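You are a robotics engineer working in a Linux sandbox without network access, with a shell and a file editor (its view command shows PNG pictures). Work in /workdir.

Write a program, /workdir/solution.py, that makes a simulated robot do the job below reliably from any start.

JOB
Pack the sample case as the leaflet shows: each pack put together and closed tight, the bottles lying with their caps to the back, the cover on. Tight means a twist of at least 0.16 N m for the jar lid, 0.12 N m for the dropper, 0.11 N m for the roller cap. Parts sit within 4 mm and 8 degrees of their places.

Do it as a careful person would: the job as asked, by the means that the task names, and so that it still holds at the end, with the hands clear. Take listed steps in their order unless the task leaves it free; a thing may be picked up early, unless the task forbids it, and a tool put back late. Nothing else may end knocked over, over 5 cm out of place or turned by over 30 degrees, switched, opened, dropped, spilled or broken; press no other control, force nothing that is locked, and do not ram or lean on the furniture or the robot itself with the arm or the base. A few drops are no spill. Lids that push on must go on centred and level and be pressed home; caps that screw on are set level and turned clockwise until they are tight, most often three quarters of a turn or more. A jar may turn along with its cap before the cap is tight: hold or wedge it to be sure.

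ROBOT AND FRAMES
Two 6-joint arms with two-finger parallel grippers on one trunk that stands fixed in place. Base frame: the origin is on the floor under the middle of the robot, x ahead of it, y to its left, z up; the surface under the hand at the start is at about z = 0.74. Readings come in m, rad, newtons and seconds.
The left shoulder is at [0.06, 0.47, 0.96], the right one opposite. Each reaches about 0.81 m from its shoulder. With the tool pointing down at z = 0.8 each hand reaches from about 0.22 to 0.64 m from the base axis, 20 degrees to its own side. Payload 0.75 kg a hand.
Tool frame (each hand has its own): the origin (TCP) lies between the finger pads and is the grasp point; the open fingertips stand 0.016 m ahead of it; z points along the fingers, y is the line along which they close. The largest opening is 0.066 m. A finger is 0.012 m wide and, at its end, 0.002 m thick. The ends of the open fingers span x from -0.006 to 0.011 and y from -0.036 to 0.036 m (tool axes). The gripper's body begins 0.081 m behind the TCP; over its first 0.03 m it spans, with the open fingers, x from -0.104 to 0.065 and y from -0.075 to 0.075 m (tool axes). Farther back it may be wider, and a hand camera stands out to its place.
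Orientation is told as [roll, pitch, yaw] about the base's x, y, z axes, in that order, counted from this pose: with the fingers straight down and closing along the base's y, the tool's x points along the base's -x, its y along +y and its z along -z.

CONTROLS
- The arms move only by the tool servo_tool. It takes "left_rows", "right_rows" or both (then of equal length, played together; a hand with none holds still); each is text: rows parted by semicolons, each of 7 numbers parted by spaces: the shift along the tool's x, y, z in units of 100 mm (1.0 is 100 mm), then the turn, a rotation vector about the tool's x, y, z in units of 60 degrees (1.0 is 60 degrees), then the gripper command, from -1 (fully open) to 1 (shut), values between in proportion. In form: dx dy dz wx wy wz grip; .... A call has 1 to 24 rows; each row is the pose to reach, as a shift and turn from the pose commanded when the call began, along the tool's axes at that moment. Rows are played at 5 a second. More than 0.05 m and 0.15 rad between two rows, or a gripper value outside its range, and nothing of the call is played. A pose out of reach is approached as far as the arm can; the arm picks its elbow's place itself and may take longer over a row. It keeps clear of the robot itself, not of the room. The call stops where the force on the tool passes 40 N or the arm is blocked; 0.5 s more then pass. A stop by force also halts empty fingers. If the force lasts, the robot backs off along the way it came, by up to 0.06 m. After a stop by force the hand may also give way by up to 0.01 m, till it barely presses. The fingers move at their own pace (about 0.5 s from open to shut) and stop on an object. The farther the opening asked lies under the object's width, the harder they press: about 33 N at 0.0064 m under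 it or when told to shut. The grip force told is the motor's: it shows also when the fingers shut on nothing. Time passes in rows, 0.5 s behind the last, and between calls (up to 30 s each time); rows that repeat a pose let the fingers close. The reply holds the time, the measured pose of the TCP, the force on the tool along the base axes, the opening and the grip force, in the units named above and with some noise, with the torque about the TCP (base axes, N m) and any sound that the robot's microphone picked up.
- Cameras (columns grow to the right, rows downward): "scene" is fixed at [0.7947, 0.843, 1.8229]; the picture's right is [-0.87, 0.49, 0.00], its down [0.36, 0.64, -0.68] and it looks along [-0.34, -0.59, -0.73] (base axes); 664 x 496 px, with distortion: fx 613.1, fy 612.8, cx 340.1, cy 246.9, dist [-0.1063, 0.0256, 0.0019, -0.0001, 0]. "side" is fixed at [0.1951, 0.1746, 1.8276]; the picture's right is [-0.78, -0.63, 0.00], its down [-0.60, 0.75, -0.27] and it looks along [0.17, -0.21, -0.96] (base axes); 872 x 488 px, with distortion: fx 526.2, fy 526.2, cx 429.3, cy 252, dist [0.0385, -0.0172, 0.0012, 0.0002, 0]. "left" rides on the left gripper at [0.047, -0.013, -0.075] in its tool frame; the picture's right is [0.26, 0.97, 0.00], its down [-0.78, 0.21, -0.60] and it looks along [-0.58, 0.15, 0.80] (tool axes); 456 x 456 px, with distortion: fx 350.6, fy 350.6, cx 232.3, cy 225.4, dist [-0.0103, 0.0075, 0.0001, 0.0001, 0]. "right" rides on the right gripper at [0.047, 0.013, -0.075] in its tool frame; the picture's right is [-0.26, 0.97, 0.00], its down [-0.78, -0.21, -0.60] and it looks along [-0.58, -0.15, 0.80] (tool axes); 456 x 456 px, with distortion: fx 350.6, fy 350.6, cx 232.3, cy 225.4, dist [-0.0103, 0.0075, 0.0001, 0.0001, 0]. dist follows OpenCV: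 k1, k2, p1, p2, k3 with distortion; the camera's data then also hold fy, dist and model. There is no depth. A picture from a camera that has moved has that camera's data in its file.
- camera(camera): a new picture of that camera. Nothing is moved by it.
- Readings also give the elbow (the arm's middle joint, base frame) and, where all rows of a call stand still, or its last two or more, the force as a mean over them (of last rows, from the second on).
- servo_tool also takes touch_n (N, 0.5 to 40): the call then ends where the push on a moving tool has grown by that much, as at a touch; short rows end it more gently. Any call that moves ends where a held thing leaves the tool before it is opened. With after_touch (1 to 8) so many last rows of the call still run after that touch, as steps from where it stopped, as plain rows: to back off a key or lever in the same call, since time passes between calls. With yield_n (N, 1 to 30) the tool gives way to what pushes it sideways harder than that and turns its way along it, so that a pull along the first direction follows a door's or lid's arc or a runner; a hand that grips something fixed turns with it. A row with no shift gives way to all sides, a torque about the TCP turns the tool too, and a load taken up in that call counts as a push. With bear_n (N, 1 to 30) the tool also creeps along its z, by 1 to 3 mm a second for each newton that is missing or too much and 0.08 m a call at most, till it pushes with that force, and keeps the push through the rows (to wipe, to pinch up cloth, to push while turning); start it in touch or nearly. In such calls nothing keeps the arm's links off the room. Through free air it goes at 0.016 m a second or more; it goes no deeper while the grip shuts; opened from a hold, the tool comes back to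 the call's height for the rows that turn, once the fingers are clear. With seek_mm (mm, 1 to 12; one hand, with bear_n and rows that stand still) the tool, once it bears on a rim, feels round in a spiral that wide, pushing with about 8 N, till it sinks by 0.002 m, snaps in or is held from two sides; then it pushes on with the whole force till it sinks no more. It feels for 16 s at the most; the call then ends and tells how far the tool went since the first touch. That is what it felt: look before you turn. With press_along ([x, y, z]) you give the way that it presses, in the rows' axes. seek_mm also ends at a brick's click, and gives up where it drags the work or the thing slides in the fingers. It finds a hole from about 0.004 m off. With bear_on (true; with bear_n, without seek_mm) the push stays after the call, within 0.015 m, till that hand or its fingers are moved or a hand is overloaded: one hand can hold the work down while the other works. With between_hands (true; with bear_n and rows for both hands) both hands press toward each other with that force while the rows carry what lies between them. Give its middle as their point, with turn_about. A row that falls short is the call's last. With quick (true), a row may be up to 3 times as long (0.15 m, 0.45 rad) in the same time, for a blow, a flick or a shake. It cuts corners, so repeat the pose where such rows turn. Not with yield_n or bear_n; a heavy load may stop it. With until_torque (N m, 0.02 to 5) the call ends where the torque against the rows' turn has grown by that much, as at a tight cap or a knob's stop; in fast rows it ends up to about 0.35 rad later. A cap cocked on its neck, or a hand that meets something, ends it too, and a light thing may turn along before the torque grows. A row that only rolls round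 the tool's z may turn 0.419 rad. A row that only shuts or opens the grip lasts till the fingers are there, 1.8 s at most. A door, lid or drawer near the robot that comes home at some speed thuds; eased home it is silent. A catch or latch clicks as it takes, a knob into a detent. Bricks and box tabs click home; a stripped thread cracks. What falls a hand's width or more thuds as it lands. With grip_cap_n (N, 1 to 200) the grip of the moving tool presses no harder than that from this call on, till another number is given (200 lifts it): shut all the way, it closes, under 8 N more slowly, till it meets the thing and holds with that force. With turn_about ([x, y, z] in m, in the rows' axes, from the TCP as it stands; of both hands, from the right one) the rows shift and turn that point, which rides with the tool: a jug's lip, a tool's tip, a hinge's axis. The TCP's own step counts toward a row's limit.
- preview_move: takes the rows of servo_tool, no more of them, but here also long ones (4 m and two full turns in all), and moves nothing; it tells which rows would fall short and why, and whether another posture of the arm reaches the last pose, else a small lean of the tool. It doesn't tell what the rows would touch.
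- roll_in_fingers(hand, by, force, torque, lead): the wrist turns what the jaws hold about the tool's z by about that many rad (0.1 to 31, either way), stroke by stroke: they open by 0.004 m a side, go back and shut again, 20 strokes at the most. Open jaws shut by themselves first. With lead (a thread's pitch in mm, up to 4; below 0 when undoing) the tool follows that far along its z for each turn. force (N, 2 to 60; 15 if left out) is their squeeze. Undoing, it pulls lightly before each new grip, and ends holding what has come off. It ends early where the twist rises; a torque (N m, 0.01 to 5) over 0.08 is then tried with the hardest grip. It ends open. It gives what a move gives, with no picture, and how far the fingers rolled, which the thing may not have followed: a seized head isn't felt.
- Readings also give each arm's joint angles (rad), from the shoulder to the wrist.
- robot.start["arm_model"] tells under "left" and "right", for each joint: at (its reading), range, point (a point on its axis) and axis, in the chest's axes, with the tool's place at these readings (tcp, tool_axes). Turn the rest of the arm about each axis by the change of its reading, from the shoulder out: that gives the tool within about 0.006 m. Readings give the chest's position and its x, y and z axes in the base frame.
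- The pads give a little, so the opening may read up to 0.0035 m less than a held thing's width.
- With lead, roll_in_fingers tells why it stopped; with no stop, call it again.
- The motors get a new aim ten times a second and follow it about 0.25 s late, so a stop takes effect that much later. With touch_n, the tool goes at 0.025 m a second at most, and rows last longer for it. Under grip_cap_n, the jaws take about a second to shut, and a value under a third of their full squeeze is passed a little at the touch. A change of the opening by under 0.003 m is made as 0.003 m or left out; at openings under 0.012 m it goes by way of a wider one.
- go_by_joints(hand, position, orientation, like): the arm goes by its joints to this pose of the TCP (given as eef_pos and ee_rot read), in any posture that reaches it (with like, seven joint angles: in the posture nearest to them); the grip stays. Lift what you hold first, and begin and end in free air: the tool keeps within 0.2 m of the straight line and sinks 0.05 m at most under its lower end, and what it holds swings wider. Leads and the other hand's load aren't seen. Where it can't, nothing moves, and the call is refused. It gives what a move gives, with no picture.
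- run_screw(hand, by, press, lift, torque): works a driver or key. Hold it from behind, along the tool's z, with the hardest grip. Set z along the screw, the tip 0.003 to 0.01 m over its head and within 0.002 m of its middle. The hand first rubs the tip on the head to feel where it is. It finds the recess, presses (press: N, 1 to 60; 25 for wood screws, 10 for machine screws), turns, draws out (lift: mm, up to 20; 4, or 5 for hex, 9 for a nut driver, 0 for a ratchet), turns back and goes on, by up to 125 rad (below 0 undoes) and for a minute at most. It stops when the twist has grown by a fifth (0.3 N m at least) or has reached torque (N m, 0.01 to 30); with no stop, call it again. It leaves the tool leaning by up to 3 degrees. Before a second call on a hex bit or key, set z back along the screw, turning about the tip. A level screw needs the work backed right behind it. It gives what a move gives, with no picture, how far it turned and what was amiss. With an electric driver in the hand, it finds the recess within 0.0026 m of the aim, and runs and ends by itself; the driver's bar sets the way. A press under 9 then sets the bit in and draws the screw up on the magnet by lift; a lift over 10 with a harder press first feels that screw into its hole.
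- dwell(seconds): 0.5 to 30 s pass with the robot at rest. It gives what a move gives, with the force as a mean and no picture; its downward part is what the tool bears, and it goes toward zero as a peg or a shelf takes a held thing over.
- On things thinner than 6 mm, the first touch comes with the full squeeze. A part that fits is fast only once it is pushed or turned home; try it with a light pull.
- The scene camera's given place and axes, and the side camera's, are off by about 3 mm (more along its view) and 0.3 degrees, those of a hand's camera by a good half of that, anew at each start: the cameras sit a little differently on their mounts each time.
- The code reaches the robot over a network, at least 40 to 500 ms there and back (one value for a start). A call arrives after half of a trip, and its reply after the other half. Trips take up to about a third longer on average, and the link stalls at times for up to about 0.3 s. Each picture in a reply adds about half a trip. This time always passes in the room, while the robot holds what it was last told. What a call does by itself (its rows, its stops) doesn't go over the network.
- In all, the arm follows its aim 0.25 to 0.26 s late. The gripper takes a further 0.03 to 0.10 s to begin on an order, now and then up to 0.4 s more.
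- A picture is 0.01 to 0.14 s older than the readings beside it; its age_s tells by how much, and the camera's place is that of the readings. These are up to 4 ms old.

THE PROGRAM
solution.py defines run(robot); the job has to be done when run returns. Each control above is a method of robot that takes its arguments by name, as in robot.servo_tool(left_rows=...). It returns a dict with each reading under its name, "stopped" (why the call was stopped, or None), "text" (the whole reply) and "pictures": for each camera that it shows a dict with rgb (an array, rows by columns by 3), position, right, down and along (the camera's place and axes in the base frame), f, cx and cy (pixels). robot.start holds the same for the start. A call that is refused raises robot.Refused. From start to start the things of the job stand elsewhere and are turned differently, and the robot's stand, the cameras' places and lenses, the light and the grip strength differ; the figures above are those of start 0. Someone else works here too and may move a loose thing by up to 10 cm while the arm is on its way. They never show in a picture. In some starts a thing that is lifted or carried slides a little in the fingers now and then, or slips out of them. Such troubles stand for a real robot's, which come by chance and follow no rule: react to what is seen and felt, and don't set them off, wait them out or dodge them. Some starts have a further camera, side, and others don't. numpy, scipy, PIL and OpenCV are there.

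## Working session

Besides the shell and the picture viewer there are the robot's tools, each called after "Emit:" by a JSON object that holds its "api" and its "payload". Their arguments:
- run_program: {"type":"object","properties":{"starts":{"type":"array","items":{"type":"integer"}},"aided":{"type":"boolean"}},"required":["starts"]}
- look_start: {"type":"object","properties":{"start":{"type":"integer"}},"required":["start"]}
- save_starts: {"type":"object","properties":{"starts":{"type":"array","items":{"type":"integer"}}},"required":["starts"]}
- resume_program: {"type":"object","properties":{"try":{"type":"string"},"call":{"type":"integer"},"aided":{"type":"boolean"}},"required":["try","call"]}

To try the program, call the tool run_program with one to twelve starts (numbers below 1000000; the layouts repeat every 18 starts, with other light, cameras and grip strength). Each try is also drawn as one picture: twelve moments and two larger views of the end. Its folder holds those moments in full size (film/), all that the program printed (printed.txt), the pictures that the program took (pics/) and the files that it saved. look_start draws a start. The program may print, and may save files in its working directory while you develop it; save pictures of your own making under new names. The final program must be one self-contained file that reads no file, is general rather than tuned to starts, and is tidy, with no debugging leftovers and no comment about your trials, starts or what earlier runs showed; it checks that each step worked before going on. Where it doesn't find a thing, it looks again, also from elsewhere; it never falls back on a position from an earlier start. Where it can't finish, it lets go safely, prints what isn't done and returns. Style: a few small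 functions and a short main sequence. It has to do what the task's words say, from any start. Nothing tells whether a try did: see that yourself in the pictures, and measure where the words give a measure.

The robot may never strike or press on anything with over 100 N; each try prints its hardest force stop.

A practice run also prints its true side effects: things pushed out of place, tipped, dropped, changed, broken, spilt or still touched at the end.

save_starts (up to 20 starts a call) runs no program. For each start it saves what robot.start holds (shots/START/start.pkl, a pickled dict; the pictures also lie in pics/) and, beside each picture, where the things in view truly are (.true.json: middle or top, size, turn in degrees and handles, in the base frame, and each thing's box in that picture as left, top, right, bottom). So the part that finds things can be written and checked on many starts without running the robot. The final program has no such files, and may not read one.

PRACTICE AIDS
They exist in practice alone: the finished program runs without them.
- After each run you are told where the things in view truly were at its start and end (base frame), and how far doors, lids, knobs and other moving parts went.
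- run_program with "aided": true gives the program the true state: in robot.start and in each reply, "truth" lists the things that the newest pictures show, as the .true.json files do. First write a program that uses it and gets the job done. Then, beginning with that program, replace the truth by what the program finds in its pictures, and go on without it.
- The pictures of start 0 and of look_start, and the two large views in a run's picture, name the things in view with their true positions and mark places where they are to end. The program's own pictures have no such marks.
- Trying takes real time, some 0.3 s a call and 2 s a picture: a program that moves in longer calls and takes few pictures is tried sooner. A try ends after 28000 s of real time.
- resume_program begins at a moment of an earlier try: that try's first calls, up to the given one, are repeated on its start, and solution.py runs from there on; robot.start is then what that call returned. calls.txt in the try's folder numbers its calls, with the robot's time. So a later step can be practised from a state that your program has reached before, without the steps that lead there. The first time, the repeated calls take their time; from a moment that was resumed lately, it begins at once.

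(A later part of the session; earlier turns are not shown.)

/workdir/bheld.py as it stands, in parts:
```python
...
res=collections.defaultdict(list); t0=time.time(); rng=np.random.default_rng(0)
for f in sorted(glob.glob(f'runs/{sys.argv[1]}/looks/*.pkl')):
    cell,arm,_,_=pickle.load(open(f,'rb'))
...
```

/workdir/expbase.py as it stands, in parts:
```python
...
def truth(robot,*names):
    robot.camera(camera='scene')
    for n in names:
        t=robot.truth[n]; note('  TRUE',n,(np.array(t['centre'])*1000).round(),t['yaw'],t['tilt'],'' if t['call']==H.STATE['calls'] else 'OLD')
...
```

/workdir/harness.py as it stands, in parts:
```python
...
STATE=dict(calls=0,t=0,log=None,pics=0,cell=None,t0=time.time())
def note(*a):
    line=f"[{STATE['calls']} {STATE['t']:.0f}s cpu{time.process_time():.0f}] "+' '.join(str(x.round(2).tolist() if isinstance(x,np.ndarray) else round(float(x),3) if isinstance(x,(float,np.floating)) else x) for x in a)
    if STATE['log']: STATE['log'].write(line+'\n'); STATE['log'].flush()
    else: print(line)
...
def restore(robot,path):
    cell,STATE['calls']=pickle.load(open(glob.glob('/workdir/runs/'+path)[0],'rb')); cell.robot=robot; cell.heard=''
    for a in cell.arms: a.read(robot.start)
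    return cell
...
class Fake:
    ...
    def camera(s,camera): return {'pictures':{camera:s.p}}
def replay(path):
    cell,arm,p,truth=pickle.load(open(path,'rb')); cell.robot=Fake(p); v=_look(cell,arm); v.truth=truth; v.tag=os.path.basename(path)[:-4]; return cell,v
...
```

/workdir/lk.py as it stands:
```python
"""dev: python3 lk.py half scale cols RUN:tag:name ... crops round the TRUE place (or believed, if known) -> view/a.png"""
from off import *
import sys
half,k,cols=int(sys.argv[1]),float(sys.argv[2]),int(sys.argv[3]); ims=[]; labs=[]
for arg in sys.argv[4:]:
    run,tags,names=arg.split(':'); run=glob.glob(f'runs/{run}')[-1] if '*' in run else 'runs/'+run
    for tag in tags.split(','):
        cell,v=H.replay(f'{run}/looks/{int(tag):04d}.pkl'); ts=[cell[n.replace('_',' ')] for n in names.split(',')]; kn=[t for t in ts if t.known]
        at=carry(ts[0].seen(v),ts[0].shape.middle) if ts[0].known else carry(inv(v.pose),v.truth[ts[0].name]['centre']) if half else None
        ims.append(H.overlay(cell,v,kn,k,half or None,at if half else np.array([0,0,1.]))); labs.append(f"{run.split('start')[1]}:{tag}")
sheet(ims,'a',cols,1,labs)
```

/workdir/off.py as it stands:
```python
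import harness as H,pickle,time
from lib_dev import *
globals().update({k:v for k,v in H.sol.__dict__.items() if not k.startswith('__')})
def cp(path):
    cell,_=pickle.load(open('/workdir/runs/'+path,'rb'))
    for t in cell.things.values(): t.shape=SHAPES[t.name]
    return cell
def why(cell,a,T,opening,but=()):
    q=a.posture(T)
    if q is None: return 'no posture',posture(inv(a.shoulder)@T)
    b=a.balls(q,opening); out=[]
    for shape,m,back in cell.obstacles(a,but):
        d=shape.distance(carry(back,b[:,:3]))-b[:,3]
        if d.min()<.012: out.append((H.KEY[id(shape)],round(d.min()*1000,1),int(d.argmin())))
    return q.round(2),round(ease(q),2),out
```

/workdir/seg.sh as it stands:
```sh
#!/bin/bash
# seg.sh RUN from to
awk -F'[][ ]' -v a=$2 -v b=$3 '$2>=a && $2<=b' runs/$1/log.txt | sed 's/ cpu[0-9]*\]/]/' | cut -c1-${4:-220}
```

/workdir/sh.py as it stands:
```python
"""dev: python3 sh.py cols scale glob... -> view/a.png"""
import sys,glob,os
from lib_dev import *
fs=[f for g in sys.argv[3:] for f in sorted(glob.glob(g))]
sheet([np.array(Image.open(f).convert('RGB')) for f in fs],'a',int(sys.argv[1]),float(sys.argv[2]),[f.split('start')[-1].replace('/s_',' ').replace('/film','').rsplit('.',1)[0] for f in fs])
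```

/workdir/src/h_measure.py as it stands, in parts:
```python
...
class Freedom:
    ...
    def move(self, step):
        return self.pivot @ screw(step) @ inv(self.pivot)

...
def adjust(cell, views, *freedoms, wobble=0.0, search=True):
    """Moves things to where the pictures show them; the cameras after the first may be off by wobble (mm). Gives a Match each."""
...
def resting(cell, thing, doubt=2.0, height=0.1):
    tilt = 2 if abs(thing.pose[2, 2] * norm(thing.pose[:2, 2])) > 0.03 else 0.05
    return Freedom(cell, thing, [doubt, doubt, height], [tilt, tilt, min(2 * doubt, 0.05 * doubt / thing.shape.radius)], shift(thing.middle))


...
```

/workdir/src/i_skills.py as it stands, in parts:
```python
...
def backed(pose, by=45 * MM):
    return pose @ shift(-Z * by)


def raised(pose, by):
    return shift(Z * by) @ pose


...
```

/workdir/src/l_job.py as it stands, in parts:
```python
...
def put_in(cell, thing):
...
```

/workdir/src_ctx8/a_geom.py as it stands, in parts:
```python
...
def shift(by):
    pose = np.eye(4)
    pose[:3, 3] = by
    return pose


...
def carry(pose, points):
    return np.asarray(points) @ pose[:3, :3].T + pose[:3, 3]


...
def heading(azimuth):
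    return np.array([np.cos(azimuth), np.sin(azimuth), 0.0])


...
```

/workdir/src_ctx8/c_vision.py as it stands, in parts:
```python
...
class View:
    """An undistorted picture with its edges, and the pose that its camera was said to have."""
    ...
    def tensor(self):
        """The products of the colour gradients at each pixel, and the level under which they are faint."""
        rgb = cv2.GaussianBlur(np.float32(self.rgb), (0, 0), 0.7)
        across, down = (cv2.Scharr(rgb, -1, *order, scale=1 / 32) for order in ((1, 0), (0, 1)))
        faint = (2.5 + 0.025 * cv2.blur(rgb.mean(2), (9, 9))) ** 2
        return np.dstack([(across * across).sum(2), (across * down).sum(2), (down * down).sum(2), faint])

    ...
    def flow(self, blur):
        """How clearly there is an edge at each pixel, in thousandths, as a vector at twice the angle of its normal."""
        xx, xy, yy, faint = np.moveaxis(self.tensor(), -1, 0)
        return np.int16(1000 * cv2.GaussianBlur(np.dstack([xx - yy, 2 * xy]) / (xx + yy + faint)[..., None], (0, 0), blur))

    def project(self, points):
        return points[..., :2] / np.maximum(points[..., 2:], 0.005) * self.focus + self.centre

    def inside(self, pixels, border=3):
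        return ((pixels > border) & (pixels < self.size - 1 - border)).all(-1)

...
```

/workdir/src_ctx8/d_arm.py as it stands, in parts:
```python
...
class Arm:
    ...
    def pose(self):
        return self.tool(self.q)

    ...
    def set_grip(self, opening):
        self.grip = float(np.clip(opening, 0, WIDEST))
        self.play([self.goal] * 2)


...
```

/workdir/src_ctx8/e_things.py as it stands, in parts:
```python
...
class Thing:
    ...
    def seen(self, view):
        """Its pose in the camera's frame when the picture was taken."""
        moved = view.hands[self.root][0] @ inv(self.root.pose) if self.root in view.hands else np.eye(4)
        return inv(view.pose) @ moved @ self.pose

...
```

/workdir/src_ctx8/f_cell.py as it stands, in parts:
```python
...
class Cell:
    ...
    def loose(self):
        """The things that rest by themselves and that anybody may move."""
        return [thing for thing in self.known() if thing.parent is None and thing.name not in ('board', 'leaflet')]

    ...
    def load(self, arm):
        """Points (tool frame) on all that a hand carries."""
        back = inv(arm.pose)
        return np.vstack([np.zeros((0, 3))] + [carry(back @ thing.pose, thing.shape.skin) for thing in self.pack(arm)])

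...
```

View /workdir/view/a.png

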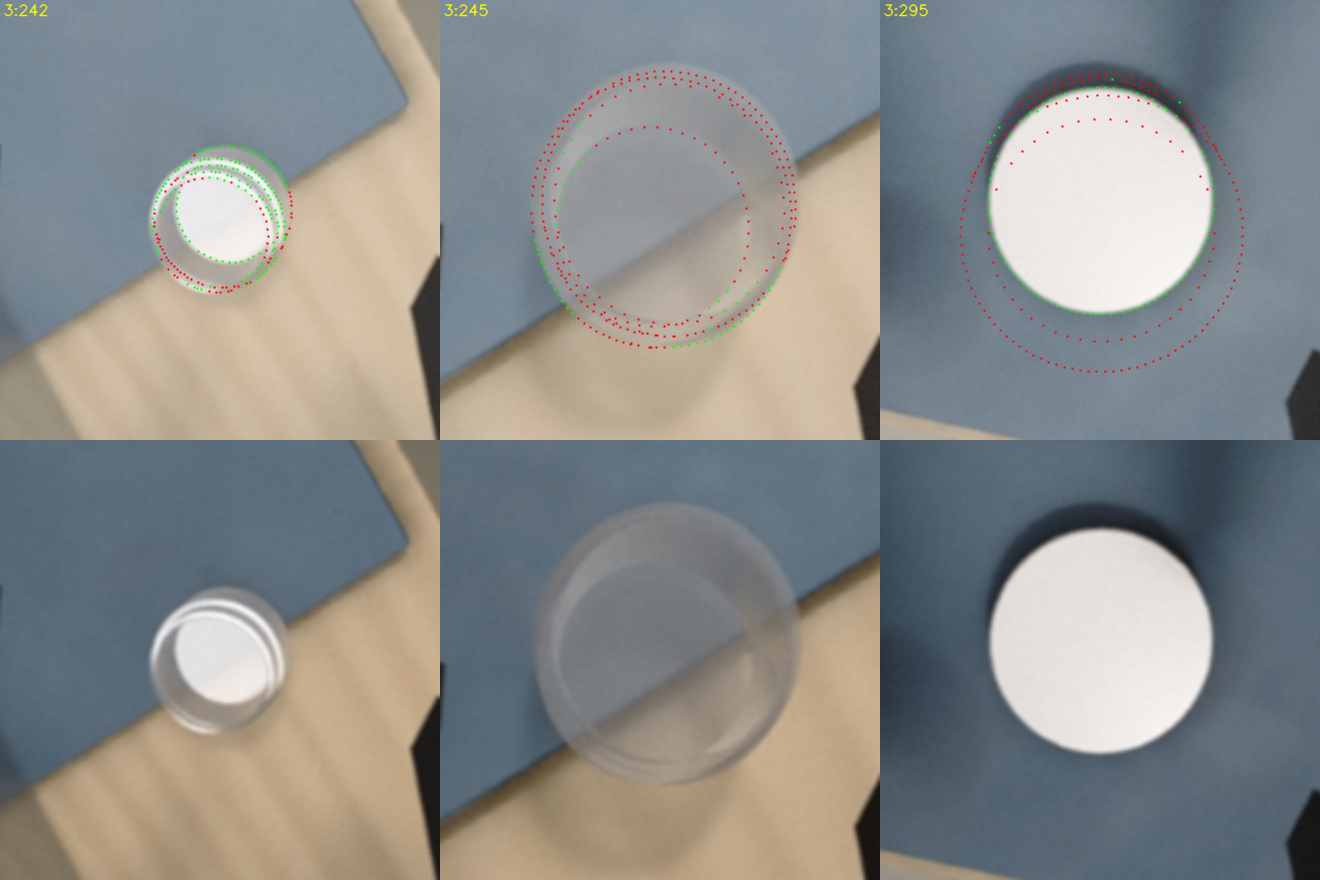

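```bash
cd /workdir; python3 - <<EOF
from off import *
for d in sorted(glob.glob('runs/04[12]_start*')):
    fs=sorted(glob.glob(d+'/looks/*.pkl'))
    out=[]
    for f in fs[3:200:22]:
        cell,v=H.replay(f); T=v.tensor()
        e=np.sqrt(T[...,0]+T[...,2])
        out.append(f"{v.arm.name[0] if v.arm else 's'} {np.percentile(e,30):.2f}/{np.median(e):.2f}/{np.median(np.sqrt(T[...,3])):.1f}")
    print(d[5:],*out,sep='  ')
EOF
for s in 2:306 5:802 5:1128 6:254 6:910 7:265 7:611 7:718 7:905 8:359 8:656 8:666 8:1338; do a=${s%:*}; c=${s#*:}; echo "## $s"; ./seg.sh 042_start$a $c $c 170 | tail -3; done
```

```text
041_start0  l 0.78/1.22/4.8  l 0.81/1.26/4.7  r 0.78/1.38/4.5  r 0.60/0.87/5.2  l 0.74/1.07/5.1  r 0.69/1.09/5.1  r 0.60/0.87/3.9  r 0.62/0.96/3.3  r 0.61/0.89/5.1
041_start1  l 0.91/1.33/4.3  l 0.92/1.33/4.0  r 0.70/1.07/5.6  r 0.66/1.03/5.3  l 0.80/1.07/4.5  l 0.84/1.15/4.8  r 0.65/1.03/3.3  l 0.89/1.26/3.6  r 0.58/0.84/3.8
041_start2  l 0.95/1.47/4.7  l 0.94/1.44/4.3  r 0.70/1.02/4.6  l 0.88/1.28/5.0  r 0.76/1.16/4.7  l 0.79/1.10/4.1  r 0.67/0.97/3.4  l 0.89/1.32/4.8
042_start10  l 0.89/1.54/4.3  l 0.78/1.25/4.8  r 1.24/1.67/5.2  r 1.25/1.73/4.9  l 0.74/1.11/4.6  l 0.74/1.18/4.7  r 1.28/1.78/3.1  r 1.19/1.60/3.8  r 1.33/1.87/4.5
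042_start2  l 0.95/1.46/4.7  l 0.94/1.44/4.3  l 0.86/1.25/3.9  r 0.74/1.15/4.6  l 0.84/1.20/4.0  l 0.86/1.23/3.8  r 0.61/0.83/3.3  l 0.93/1.39/4.8  r 0.65/0.94/3.2
042_start3  l 0.96/1.44/4.2  l 0.97/1.49/4.0  r 0.67/0.96/4.4  l 0.88/1.26/4.6  l 0.84/1.15/5.1  l 0.88/1.22/5.3  l 0.84/1.15/5.0
042_start4  l 0.83/1.43/4.5  r 1.64/2.26/5.4  r 1.76/2.49/5.1  l 0.80/1.37/5.3  l 0.65/0.91/5.6  r 1.67/2.28/5.6  r 1.53/2.06/4.8  r 1.69/2.41/3.7  r 1.54/2.08/3.5
042_start5  l 0.79/1.12/4.1  l 0.78/1.10/4.2  r 0.61/0.86/4.1  r 0.69/1.05/3.9  l 0.76/1.04/4.0  r 0.59/0.81/4.2  r 0.60/0.86/3.5  r 0.54/0.74/3.3  r 0.58/0.82/3.4
042_start6  l 1.19/1.71/4.3  l 1.19/1.67/4.1  r 1.06/1.47/4.1  l 1.08/1.48/4.4  l 1.15/1.59/4.7  l 1.08/1.47/5.3  l 1.08/1.48/4.7  l 1.11/1.53/3.6  l 1.10/1.52/4.5
042_start7  l 1.26/1.83/4.5  l 1.22/1.74/4.5  r 0.68/1.04/4.5  r 0.79/1.25/5.3  l 1.14/1.58/4.1  l 1.16/1.64/3.9  r 0.67/0.99/4.4  r 0.75/1.18/4.7  l 1.15/1.58/5.7
042_start8  l 1.72/2.35/4.4  l 1.81/2.52/4.2  r 1.17/1.57/4.4  r 1.23/1.68/4.4  l 1.59/2.11/4.4  l 1.70/2.30/3.7  r 1.16/1.58/3.6  l 1.66/2.23/5.6  r 1.17/1.59/4.2
## 2:306
[306 655s]   adjust ('cup', [2.5, 0.2, -0.0, -0.0, 0.0, 0.0], 0.0) [144]
[306 655s] TROUBLE the cup is not where it was
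## 5:802
[802 1353s]   adjust ('roller cap', [0.1, -0.4, -0.0, 0.0, -0.0, 0.0], 0.0) [86]
[802 1353s] TROUBLE the roller cap is not where it was
## 5:1128
[1128 1846s]   held perfume bottle [3.75, 3.02, 3.39] 0.424 [-0.6, -0.3, 2.1, 1.0, -3.1, -0.4]
[1128 1846s]   adjust ('case', [-0.6, -1.9, 0.0, 0.0, -0.0, 0.1], 0.12) [82, 0, 0, 0, 0, 0, 6, 11, 0, 37]
[1128 1846s] TROUBLE the case is not where it was
## 6:254
[254 630s]   adjust ('jar', [-0.6, 0.4, 0.0, 0.0, -0.0, -0.0], 0.14) [293]
[254 630s] TROUBLE the jar is not where it was
## 6:910
[910 1783s]   adjust ('roller bottle', [0.0, 0.0, -0.0, 0.0, 0.0, 0.0], 0.0) [0]
[910 1783s]   adjust ('insert', [-1.7, 1.3, 0.0, -0.0, 0.0, 0.2], 0.09) [27]
[910 1783s] TROUBLE the insert is not where it was
## 7:265
[265 592s]   adjust ('jar', [-4.2, -2.3, 0.0, 0.0, -0.0, 0.0], 0.01) [270]
[265 592s] TROUBLE the jar is not where it was
## 7:611
[611 1086s]   adjust ('dropper bottle', [0.5, 2.3, -0.0, -0.0, -0.0, -0.6], 0.03) [169]
[611 1086s] TROUBLE the dropper bottle is not where it was
## 7:718
[718 1227s]   adjust ('dropper', [5.3, 2.9, -0.7, -0.0, 0.1, -0.0], 0.32) [109]
[718 1227s]     true? dropper d=[-14.8, -5.6, -2.0] tilt 0/0
[718 1227s] TROUBLE the dropper does not seem to be in its seat
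## 7:905
[905 1559s]   adjust ('dropper bottle', [4.6, 1.7, 0.0, -0.0, -0.0, 0.0], 0.13) [96, 115]
[905 1559s] TROUBLE the dropper bottle is not where it was
## 8:359
[359 723s]   adjust ('liner', [-0.8, 0.8, -0.0, -0.0, 0.0, -0.1], 0.01) [100]
[359 723s] TROUBLE the liner is not where it was
## 8:656
[656 1141s]   adjust ('dropper', [4.5, 2.7, -0.0, -0.0, 0.1, -0.0], 0.07) [114]
[656 1141s]     true? dropper d=[5.5, -7.7, -2.0] tilt 0/2
[656 1141s] TROUBLE the dropper does not seem to be in its seat
## 8:666
[666 1154s]   adjust ('dropper bottle', [5.4, 5.4, 0.0, -0.0, 0.0, 0.0], 0.05) [115, 132]
[666 1154s] TROUBLE the dropper bottle is not where it was
## 8:1338
[1338 2143s]   adjust ('case', [2.0, 0.6, -0.0, 0.0, -0.0, 0.5], 0.54) [214, 0, 0, 0, 0, 0, 0, 4, 0, 0, 66, 9]
[1338 2143s]   adjust ('hanger', [0.1, 0.1, 0.0, 0.0, -0.0, 0.1], 0.13) [107]
[1338 2143s] TROUBLE the hanger is not where it was
```

```bash
cd /workdir; python3 lk.py 130 1.2 4 042_start2:306:cup 042_start5:802:roller_cap 042_start5:1128:case,perfume_bottle,perfume_cap 042_start6:254:jar 042_start6:910:insert 042_start7:265:jar 042_start7:611:dropper_bottle 042_start7:718:dropper,dropper_bottle 042_start8:359:liner 042_start8:656:dropper,dropper_bottle 042_start8:666:dropper_bottle 042_start8:1338:hanger
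```

```text
(no output)
```

View /workdir/view/a.png

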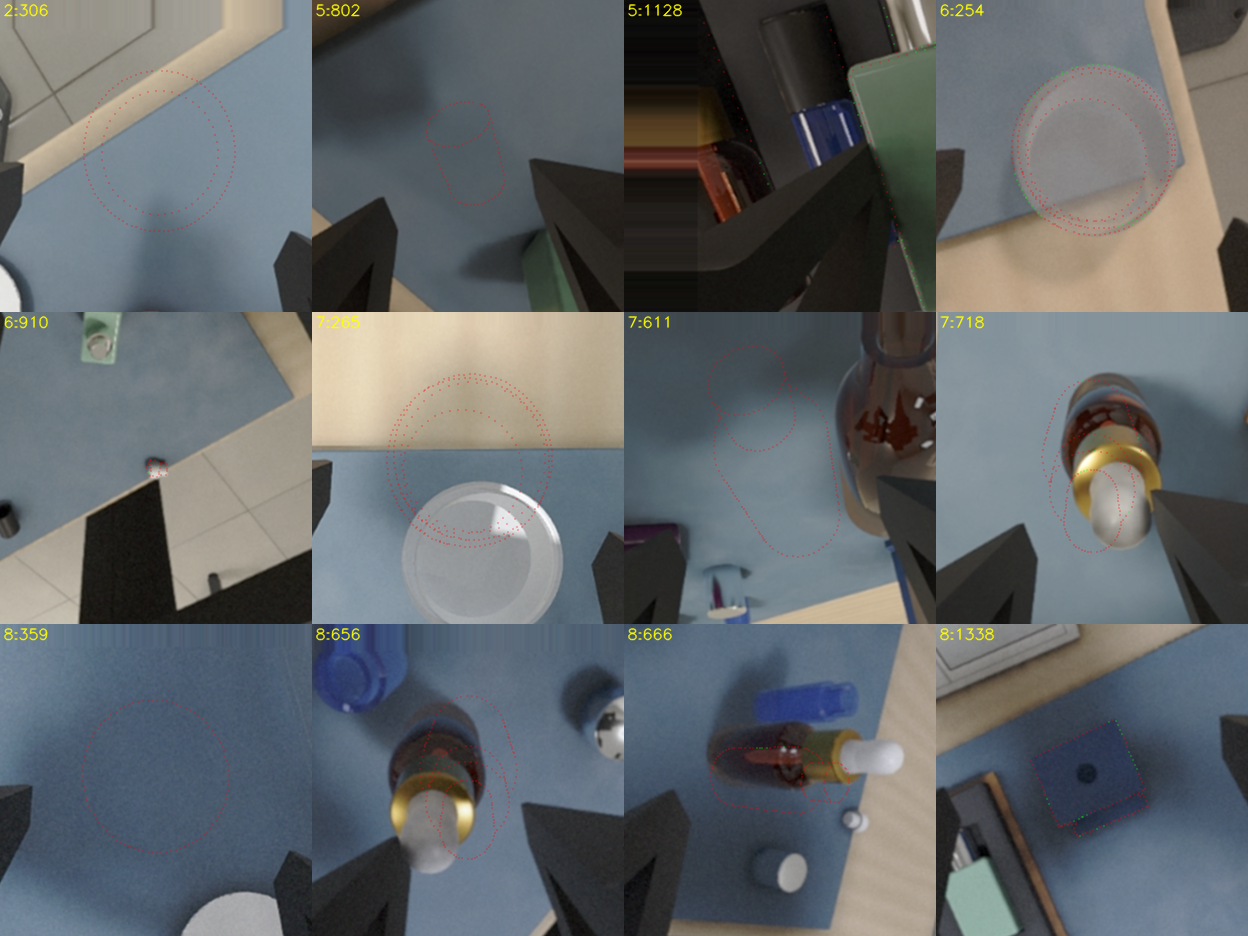

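```bash
cd /workdir; cat > tfaint.py <<'EOF'
from off import *
import sys,random
H.STATE['quiet']=1
S=H.sol
random.seed(int(sys.argv[1])); rng=np.random.default_rng(int(sys.argv[1]))
SET=[None]
def tensor(self):
    if getattr(self,'_s',0)!=SET[0]:
        rgb = cv2.GaussianBlur(np.float32(self.rgb), (0, 0), 0.7)
        across, down = (cv2.Scharr(rgb, -1, *order, scale=1 / 32) for order in ((1, 0), (0, 1)))
        xx,xy,yy=(across * across).sum(2), (across * down).sum(2), (down * down).sum(2)
        a,b,c=SET[0]; noise=np.sqrt(np.percentile((xx+yy)[::3,::3],30))
        self._t=np.dstack([xx,xy,yy,(a+b*cv2.blur(rgb.mean(2), (9, 9))+c*noise)**2]).astype(np.float32); self._s=SET[0]
    return self._t
S.View.tensor=tensor
SETS=[(2.5,.025,0),(1,.012,1),(0.5,.006,1),(0,0.004,1)]
fs=sorted(glob.glob('runs/04[12]_start*/looks/*.pkl')); random.shuffle(fs)
res=[]; t0=time.time()
for f in fs:
    if time.time()-t0>420: break
    cell,v=H.replay(f)
    if not v.arm: continue
    for th in cell.loose():
        t=v.truth.get(th.name)
        if not t or th.name=='case' and random.random()<.7: continue
        p=carry(th.seen(v),th.shape.middle)
        if not v.inside(v.project(p),40) or norm(p)>.38 or p[2]<0 or norm((th.middle-t['centre'])[:2])>.016: continue
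        if th.name not in('jar','hanger','insert','cover','case') and random.random()<.6: continue
        local=th.local; row=[]
        off=shift(heading(rng.uniform(0,7))*rng.uniform(.012,.05))
        for s in SETS:
            SET[0]=s; S.View.flow.cache_clear()
            for o in (np.eye(4),off):
                th.local=o@local; m,=adjust(cell,[v],resting(cell,th)); row+=[m.share,m.count]
        th.local=local; res.append((f,th.name,row))
pickle.dump(res,open(f'/tmp/faint{sys.argv[1]}.pkl','wb'))
EOF
python3 tfaint.py 1 & python3 tfaint.py 2; wait
python3 - <<EOF
import pickle,numpy as np
R=sum([pickle.load(open(f'/tmp/faint{k}.pkl','rb')) for k in (1,2)],[])
for n in sorted({r[1] for r in R}):
    A=np.array([r[2] for r in R if r[1]==n]).reshape(-1,4,2,2); 
    s=f'{n:15s}{len(A):4d}'
    for k in range(4):
        a=A[:,k,0]; b=A[:,k,1]; a=a[a[:,1]>20,0]; b=b[b[:,1]>20,0]
        s+=' | %.2f %.2f %.2f vs %.2f %.2f %.2f'%(*np.percentile(a,[0,5,50]),*np.percentile(b,[50,90,100]))
    print(s)
EOF
```

```text
case            205 | 0.02 0.08 0.51 vs 0.07 0.19 0.38 | 0.03 0.10 0.54 vs 0.08 0.21 0.43 | 0.05 0.12 0.56 vs 0.10 0.22 0.45 | 0.05 0.13 0.57 vs 0.11 0.23 0.48
compact         126 | 0.37 0.41 0.61 vs 0.04 0.10 0.52 | 0.41 0.49 0.66 vs 0.05 0.11 0.56 | 0.35 0.45 0.69 vs 0.06 0.13 0.57 | 0.16 0.50 0.70 vs 0.07 0.14 0.47
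cover           152 | 0.17 0.20 0.35 vs 0.02 0.13 0.38 | 0.24 0.27 0.43 vs 0.03 0.18 0.40 | 0.27 0.34 0.48 vs 0.05 0.21 0.41 | 0.28 0.35 0.51 vs 0.07 0.22 0.42
cup              65 | 0.46 0.58 0.81 vs 0.02 0.14 0.21 | 0.48 0.62 0.83 vs 0.03 0.16 0.22 | 0.47 0.63 0.84 vs 0.04 0.18 0.23 | 0.52 0.64 0.84 vs 0.05 0.19 0.24
dropper bottle   60 | 0.00 0.07 0.47 vs 0.03 0.12 0.33 | 0.00 0.06 0.50 vs 0.04 0.12 0.34 | 0.01 0.07 0.52 vs 0.05 0.13 0.34 | 0.02 0.09 0.52 vs 0.08 0.15 0.34
hanger          351 | 0.02 0.26 0.43 vs 0.03 0.11 0.26 | 0.08 0.31 0.47 vs 0.04 0.13 0.27 | 0.13 0.35 0.50 vs 0.05 0.14 0.28 | 0.18 0.38 0.53 vs 0.07 0.16 0.30
insert          159 | 0.18 0.24 0.42 vs 0.00 0.03 0.14 | 0.18 0.27 0.43 vs 0.00 0.04 0.14 | 0.19 0.26 0.44 vs 0.01 0.06 0.14 | 0.19 0.25 0.44 vs 0.03 0.08 0.17
jar              99 | 0.09 0.14 0.27 vs 0.01 0.04 0.16 | 0.17 0.20 0.37 vs 0.02 0.06 0.25 | 0.24 0.25 0.44 vs 0.03 0.08 0.28 | 0.28 0.29 0.48 vs 0.04 0.10 0.28
lid              39 | 0.39 0.48 0.63 vs 0.01 0.08 0.16 | 0.42 0.51 0.67 vs 0.02 0.10 0.18 | 0.45 0.52 0.69 vs 0.03 0.13 0.20 | 0.49 0.53 0.70 vs 0.05 0.14 0.23
liner            64 | 0.69 0.75 0.93 vs 0.00 0.04 0.42 | 0.70 0.76 0.94 vs 0.01 0.07 0.43 | 0.70 0.77 0.94 vs 0.01 0.07 0.43 | 0.70 0.77 0.95 vs 0.03 0.08 0.43
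perfume bottle  109 | 0.12 0.27 0.42 vs 0.04 0.09 0.26 | 0.15 0.29 0.45 vs 0.05 0.10 0.28 | 0.17 0.31 0.48 vs 0.06 0.12 0.30 | 0.18 0.32 0.49 vs 0.07 0.14 0.30
perfume cap      81 | 0.22 0.24 0.45 vs 0.01 0.07 0.13 | 0.11 0.26 0.47 vs 0.01 0.08 0.15 | 0.15 0.28 0.49 vs 0.03 0.10 0.19 | 0.17 0.29 0.51 vs 0.04 0.10 0.20
roller bottle   117 | 0.15 0.23 0.36 vs 0.03 0.12 0.24 | 0.18 0.28 0.41 vs 0.04 0.11 0.24 | 0.21 0.30 0.44 vs 0.05 0.14 0.28 | 0.23 0.32 0.46 vs 0.08 0.14 0.30
roller cap       88 | 0.20 0.31 0.45 vs 0.01 0.07 0.13 | 0.23 0.34 0.49 vs 0.01 0.09 0.14 | 0.27 0.35 0.52 vs 0.03 0.10 0.18 | 0.30 0.36 0.54 vs 0.05 0.12 0.19
```

```bash
cd /workdir; ./seg.sh 042_start7 690 718 200 | grep -v "adjust ('.*\]$" | tail -22; ./seg.sh 042_start7 700 718 200 | grep  "adjust" ; ./seg.sh 042_start8 625 656 200 | tail -16
```

```text
[692 1200s]   held dropper [3.45, 3.19, 2.08] 0.309 [-0.3, 1.1, 0.3, 0.2, 0.5, -0.0]
[695 1203s]   held dropper [4.91, 4.87, 4.54] 0.509 [0.4, -0.1, -0.4, 0.1, -0.5, -0.0]
[695 1203s]     true? dropper d=[-9.7, 0.5, 3.8] tilt 0/0 dropper bottle d=[-9.8, -0.6, 0.2] tilt 0/0
[713 1222s]     lowered [-0.3, -0.4, -0.4, 0.3, 0.4, -0.1, -0.3, 0.0, 0.6, -0.4, -0.7, -0.8, -0.7, -0.5, -2.3, -0.6, -2.1] [0.47, -0.57, -5.88] tips 70.363 over 5.88
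[718 1227s]     true? dropper d=[-14.8, -5.6, -2.0] tilt 0/0
[718 1227s] TROUBLE the dropper does not seem to be in its seat
[718 1227s]   adjust ('dropper', [5.3, 2.9, -0.7, -0.0, 0.1, -0.0], 0.32) [109]
[631 1114s]     lowered [0.6, 1.7, 2.0, 3.0, 2.3, 2.0, 1.5, 1.9, 1.5, 1.3, 1.5, 1.3, 1.6, 0.7, -2.2, -6.3] [-0.92, -0.86, -6.27] tips 79.881 over 14.153
[636 1119s]     lowered [-1.9, -0.1, -3.3, -6.9] [-0.96, -0.54, -6.91] tips 79.534 over 13.774
[641 1124s]     lowered [-1.5, -0.8, -3.9, -7.2] [-1.46, -0.79, -7.21] tips 79.611 over 13.918
[645 1129s]     lowered [-1.4, -0.7, -3.6, -7.0] [-2.1, -1.87, -6.96] tips 79.336 over 13.724
[651 1135s]     lowered [-2.2, 0.1, 1.9, 1.7, -1.6] [0.82, 1.21, -4.59] tips 70.425 over 4.595
[656 1141s]   adjust ('dropper', [4.5, 2.7, -0.0, -0.0, 0.1, -0.0], 0.07) [114]
[656 1141s]     true? dropper d=[5.5, -7.7, -2.0] tilt 0/2
[656 1141s] TROUBLE the dropper does not seem to be in its seat
```

```bash
cd /workdir; python3 - <<EOF
from off import *
for run,a,b in (('042_start7',660,930),('042_start8',590,720)):
    last=None
    for f in sorted(glob.glob(f'runs/{run}/looks/*.pkl')):
        k=int(f[-8:-4])
        if a<=k<=b:
            cell,arm,p,truth=pickle.load(open(f,'rb')); t=truth['dropper bottle']; c=np.array(t['centre'])*1000
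            if t['call']==k and (last is None or norm(c-last)>.5): print(run,k,c.round(1),t['tilt'],'dropper',(np.array(truth['dropper']['centre'])*1000).round(1),truth['dropper']['tilt'],truth['dropper']['call']); last=c
EOF
./seg.sh 042_start7 660 930 150 | grep -v "adjust" | head -60; cat bench.py | head -40
```

```text
042_start7 664 [ 380. -223.  805.] 90 dropper [ 537. -230.  809.] 0 664
042_start7 668 [ 361. -176.  826.] 1 dropper [ 537. -230.  809.] 0 668
042_start7 682 [ 358. -177.  788.] 0 dropper [ 537. -230.  809.] 0 682
042_start7 718 [ 363. -172.  788.] 0 dropper [ 363. -172.  812.] 0 718
042_start8 591 [ 377. -347.  788.] 0 dropper [ 537. -230.  809.] 0 591
042_start8 656 [ 386. -340.  788.] 2 dropper [ 385. -341.  812.] 2 656
[661 1157s]   closed on dropper bottle 31.4 [-1.6, -1.02, -0.21]
[664 1160s]   held dropper bottle [4.45, 4.36, 4.12] 0.469 [-0.2, 0.5, -2.3, 0.0, 0.3, -0.1]
[668 1168s]   held dropper bottle [0.71, 4.51, 4.21] 0.478 [1.6, -0.6, -0.9, -0.4, -0.2, -0.3]
[674 1174s]     lowered [0.1, -1.8] [0.63, -0.46, -3.75] tips 21.268 over 3.753
[677 1178s] grasp dropper right 1.344 [0.47, 0.77, -0.6, -0.01, 1.45, -0.59]
[682 1186s]     true? dropper d=[-10.5, -1.4, 0.8] tilt 0/0
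[686 1191s]   closed on dropper 21.7 [0.8, 0.37, 1.94]
[689 1194s]   held dropper [4.83, 4.91, 4.52] 0.51 [1.0, -0.2, -2.1, 0.6, -0.5, 0.0]
[692 1200s]   held dropper [3.45, 3.19, 2.08] 0.309 [-0.3, 1.1, 0.3, 0.2, 0.5, -0.0]
[695 1203s]   held dropper [4.91, 4.87, 4.54] 0.509 [0.4, -0.1, -0.4, 0.1, -0.5, -0.0]
[695 1203s]     true? dropper d=[-9.7, 0.5, 3.8] tilt 0/0 dropper bottle d=[-9.8, -0.6, 0.2] tilt 0/0
[713 1222s]     lowered [-0.3, -0.4, -0.4, 0.3, 0.4, -0.1, -0.3, 0.0, 0.6, -0.4, -0.7, -0.8, -0.7, -0.5, -2.3, -0.6, -2.1] [0.47, -0.57, -5.88] tips 7
[718 1227s]     true? dropper d=[-14.8, -5.6, -2.0] tilt 0/0
[718 1227s] TROUBLE the dropper does not seem to be in its seat
[729 1243s] seated? dropper 0.793 6.183
[764 1311s] found dropper [1.27, 1.85, 0.0, 1.45] 0.793
[832 1425s] found dropper [0.39, 1.08, 0.0, 2.01] 0.793
[894 1538s] found dropper [0.14, 0.57, 1.67, 0.32] 1.287
[894 1538s] TROUBLE cannot find the dropper
[905 1559s] TROUBLE the dropper bottle is not where it was
[928 1587s] found dropper bottle [0.0, 6.29] 5.804
[928 1587s]     true? dropper bottle d=[-9.8, -1.0, 0.1] tilt 0/0
"""dev: guess_near on the saved looks of detection runs"""
from off import *
import sys,re,os
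S=H.sol; S.note=lambda *a:None
def load(run):
    tags=[int(os.path.basename(f)[:-4]) for f in sorted(glob.glob(f'{run}/looks/*'))]; log=open(f'{run}/log.txt').read()
    cell=pickle.load(open(f'{run}/looks/{tags[-1]:04d}.pkl','rb'))[0]; views={}
    for tag in tags:
        c,arm,p,tr=pickle.load(open(f'{run}/looks/{tag:04d}.pkl','rb'))
        if arm:
            for a,b in zip(cell.arms,c.arms): a.q,a.opening=b.q,b.opening
            cell.robot=H.Fake(p); v=H._look(cell,cell.left if arm.name=='left' else cell.right); v.truth=tr; views[tag]=v
    at={m[2]:int(m[1]) for m in re.finditer(r'\[(\d+) .*found (.*) \[',log)}; sv=int(re.search(r'\[(\d+) .*== surveyed',log)[1])
    return cell,views,at,sv
def trial(run,names):
    cell,views,at,sv=load(run); P={n:(t.local,t.parent) for n,t in cell.things.items()}; out={}
    for n in names:
        if n not in at: continue
        for m in SEARCH_ORDER: cell[m].local=P[m][0] if SEARCH_ORDER.index(m)<SEARCH_ORDER.index(n) else None
        tr=views[max(t for t in views if t<=at[n])].truth
        near=[m for m in SEARCH_ORDER if P[m][0] is not None and m not in('cover','jar',n)]; near=min(near,key=lambda m:norm(np.subtract(tr[m]['centre'],tr[n]['centre'])))
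        true=np.array(tr[n]['centre'])+carry(P[near][0],SHAPES[near].middle)-tr[near]['centre']; res=[]
        for last in (sv,at[n]):
            vs=[v for t,v in views.items() if t<=last]
            for v in vs: cell.furnish(v)
            g=S.guess_near(cell,cell[n],true+[.003,-.002,0],vs)
            res.append((g.evidence,norm(carry(g.pose,SHAPES[n].middle)-true)*1000,abs(90-abs(90-angle(g.pose[:3,2],Z)/DEG)-tr[n]['tilt'])) if g.pose is not None else (0,99,99))
        out[n]=res
    return out
if __name__=='__main__':
    exec(open(sys.argv[1]).read(),S.__dict__); names=['dropper bottle','roller bottle','roller cap','insert','perfume cap','jar']; t0=time.time()
    R=[trial(r,names) for r in sorted(glob.glob('runs/040_*'))]
    for n in names: print(f'{n:15}',' | '.join(' '.join(f"{r[n][k][0]:.1f}"+('!' if r[n][k][1]>4 or r[n][k][2]>9 else ' ') for r in R if n in r) for k in(0,1)))
    print(round(time.time()-t0))
```

```bash
cd /workdir; ls runs/042_start8/cp* runs/042_start7/cp* | grep -i dropper; cat > exp.py <<'EOF'
def go(robot):
    S=H.sol
    def tr(tag,pic=False):
        robot.camera(camera='right')
        a=H.STATE['cell'].right
        note('  T',tag,*[(n,(np.array(robot.truth[n]['centre'])*1000).round().tolist(),robot.truth[n]['tilt'],robot.truth[n]['call']==H.STATE['calls']) for n in('dropper bottle','dropper')],'tcp',a.pose[:3,3]*1000,'open',a.opening*1000,'F',a.force)
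        cv2.imwrite(f"s_{H.STATE['calls']:04d}_{tag}.jpg",robot.picture['rgb'][...,::-1])
    low=S.lower
    def lower(arm,pose):
        r=low(arm,pose); tr('low'); return r
    def let_go(arm, thing, pose, parent=None, rise=0.0):
        arm.move(raised(arm.aim, rise - arm.lag[2])); tr('relieved')
        thing.put(pose, parent)
        arm.set_grip(arm.opening + 8 * MM); tr('opened'); note('axes',arm.aim[:3,:3].T)
        arm.move(backed(arm.aim, 30*MM)); tr('backed')
    S.lower,S.let_go=lower,let_go
    cell=H.restore(robot,'042_start8/cp_*put_in_dropper.pkl'); H.STATE['cell']=cell
    put_in(cell,cell['dropper'])
EOF
```

```text
runs/042_start7/cp_0571_put_in_dropper.pkl
runs/042_start7/cp_0644_put_in_dropper.pkl
runs/042_start7/cp_0934_screw_tight_dropper.pkl
runs/042_start7/cp_1002_put_in_dropper_bottle.pkl
runs/042_start8/cp_0584_put_in_dropper.pkl
runs/042_start8/cp_0814_screw_tight_dropper.pkl
runs/042_start8/cp_0902_put_in_dropper_bottle.pkl
```

Emit:
{"api": "resume_program", "payload": {"try": "042_start8", "call": 584, "aided": true}}

```text
start 8: the program ran to its end; ended at 1133 s after 69 calls; force stops 0; side effects: none; picture: runs/043_start8/film.png
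truly, at the start (base frame, m): cream jar middle [0.348, 0.396, 0.766], turned 55.0 degrees; inner cup middle [0.344, 0.299, 0.764], turned 87.0 degrees; jar liner middle [0.362, 0.192, 0.754], turned -90.0 degrees; dropper bottle middle [0.377, -0.347, 0.788], turned -91.0 degrees; roller bottle middle [0.421, -0.355, 0.781], turned -147.0 degrees; perfume bottle middle [0.56, -0.368, 0.791], turned -138.0 degrees; powder compact middle [0.361, -0.034, 0.759], turned -109.0 degrees; case cover middle [0.486, 0.295, 0.787], turned -87.0 degrees; jar lid middle [0.328, -0.117, 0.758], turned -40.0 degrees; dropper middle [0.537, -0.23, 0.809], turned -90.0 degrees; roller insert middle [0.379, -0.458, 0.757], turned 92.0 degrees; roller cap middle [0.549, -0.428, 0.76], turned 54.0 degrees; perfume cap middle [0.331, -0.384, 0.763], turned 105.0 degrees; kitting board middle [0.452, -0.03, 0.745], turned -90.0 degrees; dropper hanger middle [0.537, -0.23, 0.782], turned -90.0 degrees; sample case middle [0.497, -0.03, 0.763], turned -90.0 degrees
truly, at the end (base frame, m): cream jar middle [0.529, 0.054, 0.778], turned -18.0 degrees; inner cup middle [0.529, 0.054, 0.781], turned 8.0 degrees; jar liner middle [0.529, 0.055, 0.793], turned -133.0 degrees; dropper bottle middle [0.386, -0.343, 0.788], turned -90.0 degrees; roller bottle middle [0.421, -0.355, 0.781], turned -147.0 degrees; perfume bottle middle [0.56, -0.368, 0.791], turned -138.0 degrees; powder compact middle [0.361, -0.034, 0.759], turned -109.0 degrees; case cover middle [0.486, 0.295, 0.787], turned -87.0 degrees; jar lid middle [0.529, 0.054, 0.793], turned -23.0 degrees; dropper middle [0.386, -0.343, 0.812], turned 15.0 degrees; roller insert middle [0.379, -0.458, 0.757], turned 92.0 degrees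; roller cap middle [0.549, -0.428, 0.76], turned 54.0 degrees; perfume cap middle [0.331, -0.384, 0.763], turned 105.0 degrees; dropper hanger middle [0.537, -0.23, 0.782], turned -90.0 degrees; kitting board middle [0.452, -0.03, 0.745], turned -90.0 degrees; sample case middle [0.496, -0.03, 0.763], turned -90.0 degrees
```

```bash
cd /workdir; cut -c1-260 runs/043_start8/log.txt | sed 's/ cpu[0-9]*\]/]/' | tail -32; python3 sh.py 4 0.7 "runs/043_start8/s_*_low.jpg" "runs/043_start8/s_*_relieved.jpg" "runs/043_start8/s_*_opened.jpg" "runs/043_start8/s_*_backed.jpg"
```

```text
[588 1058s]   adjust ('roller bottle', [0.7, -0.9, 0.0, -0.0, -0.0, -0.0], 0.19) [64]
[588 1058s]   adjust ('insert', [-0.1, -0.5, 0.0, -0.0, -0.0, -0.4], 0.47) [40]
[588 1058s]   adjust ('roller cap', [0.9, -0.4, 0.0, 0.0, -0.0, -0.9], 0.33) [33]
[588 1058s]   adjust ('perfume bottle', [0.4, -0.1, -0.0, -0.0, -0.0, -0.3], 0.26) [149]
[588 1058s]   adjust ('perfume cap', [-0.3, -0.5, 0.0, -0.0, 0.0, -0.0], 0.44) [54]
[591 1064s]   adjust ('hanger', [0.6, 0.5, 0.0, -0.0, 0.0, 0.1], 0.4) [176, 62]
[594 1068s]   adjust ('case', [0.4, -0.0, 0.0, 0.0, -0.0, 0.2], 0.65) [473, 0, 0, 0, 100]
[594 1068s]   adjust ('compact', [-0.4, 0.7, -0.0, 0.0, -0.0, 0.1], 0.63) [156]
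[594 1068s] stand_ready dropper bottle 1.938
[594 1068s] grasp dropper right 1.343 [0.44, 0.75, -0.56, 0.04, 1.41, -0.09]
[599 1078s]   adjust ('dropper', [-0.0, 0.5, 0.0, -0.0, 0.0, 0.0], 0.59) [95]
[599 1078s]     true? dropper d=[13.0, -0.5, 0.8] tilt 0/0
[603 1083s]   closed on dropper 21.6 [0.43, 0.08, 1.68]
[606 1086s]   held dropper [4.43, 4.36, 4.21] 0.489 [0.2, -0.6, -2.3, 0.4, -0.6, 0.1]
[609 1092s]   held dropper [4.92, 4.82, 4.52] 0.514 [1.5, 0.4, 0.7, -0.2, 0.2, 0.0]
[609 1092s]   adjust ('dropper bottle', [-0.3, 0.4, 0.0, -0.0, -0.0, -0.0], 0.5) [114]
[615 1097s]   held dropper [5.1, 5.05, 4.74] 0.531 [0.3, 0.4, 0.1, 0.0, 0.0, 0.1]
[615 1097s]   adjust ('dropper', [-0.1, -0.1, -0.1, 0.0, -0.1, -0.0], 0.46) ('dropper bottle', [-0.0, -0.2, 0.3, -0.0, -0.0, -0.0], 0.5) [144, 143, 114, 111]
[615 1097s]     true? dropper d=[13.4, -1.4, 2.6] tilt 0/0 dropper bottle d=[13.4, -1.6, 0.4] tilt 0/0
[631 1114s]     lowered [1.4, 2.9, 3.4, 3.9, 2.9, 2.8, 2.3, 2.8, 2.5, 2.3, 2.4, 1.9, 2.2, 1.2, -2.1, -6.0] [-2.04, -0.21, -5.99] tips 79.597 over 13.87
[632 1114s]   T low ('dropper bottle', [379.0, -346.0, 789.0], 3, True) ('dropper', [379.0, -346.0, 821.0], 1, True) tcp [389.26, -345.04, 846.29] open 21.6 F [-0.4, 0.1, 18.1]
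[636 1119s]     lowered [-1.0, -0.3, -3.5, -6.6] [-1.72, 0.72, -6.63] tips 79.068 over 13.375
[637 1119s]   T low ('dropper bottle', [379.0, -347.0, 788.0], 2, True) ('dropper', [379.0, -346.0, 821.0], 3, True) tcp [388.19, -344.68, 845.79] open 21.6 F [1.4, 0.3, 19.8]
[644 1126s]     lowered [-2.3, 3.0, 3.2, 1.4, -1.4] [-0.84, 2.06, -4.66] tips 70.493 over 4.665
[645 1126s]   T low ('dropper bottle', [378.0, -351.0, 788.0], 2, True) ('dropper', [378.0, -350.0, 812.0], 2, True) tcp [388.82, -348.61, 837.08] open 21.6 F [1.0, -0.8, 21.5]
[647 1127s]   T relieved ('dropper bottle', [379.0, -350.0, 790.0], 2, True) ('dropper', [379.0, -349.0, 814.0], 2, True) tcp [389.42, -347.71, 838.22] open 21.6 F [-1.7, -0.7, -6.8]
[649 1130s]   T opened ('dropper bottle', [384.0, -345.0, 789.0], 4, True) ('dropper', [382.0, -346.0, 813.0], 4, True) tcp [389.71, -347.77, 838.57] open 29.5 F [1.7, 1.3, 0.5]
[649 1130s] axes [[0.71, -0.71, 0.01], [-0.71, -0.71, 0.0], [0.01, -0.01, -1.0]]
[651 1131s]   T backed ('dropper bottle', [386.0, -343.0, 788.0], 1, True) ('dropper', [385.0, -343.0, 812.0], 1, True) tcp [389.05, -347.2, 867.17] open 29.5 F [0.1, -0.9, -5.8]
[653 1132s]   adjust ('dropper', [4.3, 2.3, 0.3, -0.0, 0.1, -0.0], 0.04) [113]
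[653 1132s]     true? dropper d=[4.4, -5.6, -2.0] tilt 0/0
[653 1132s] CRASH Trouble the dropper does not seem to be in its seat | check_seat:104 < mate:91 < put_in:66 < go:18 < run:5
```

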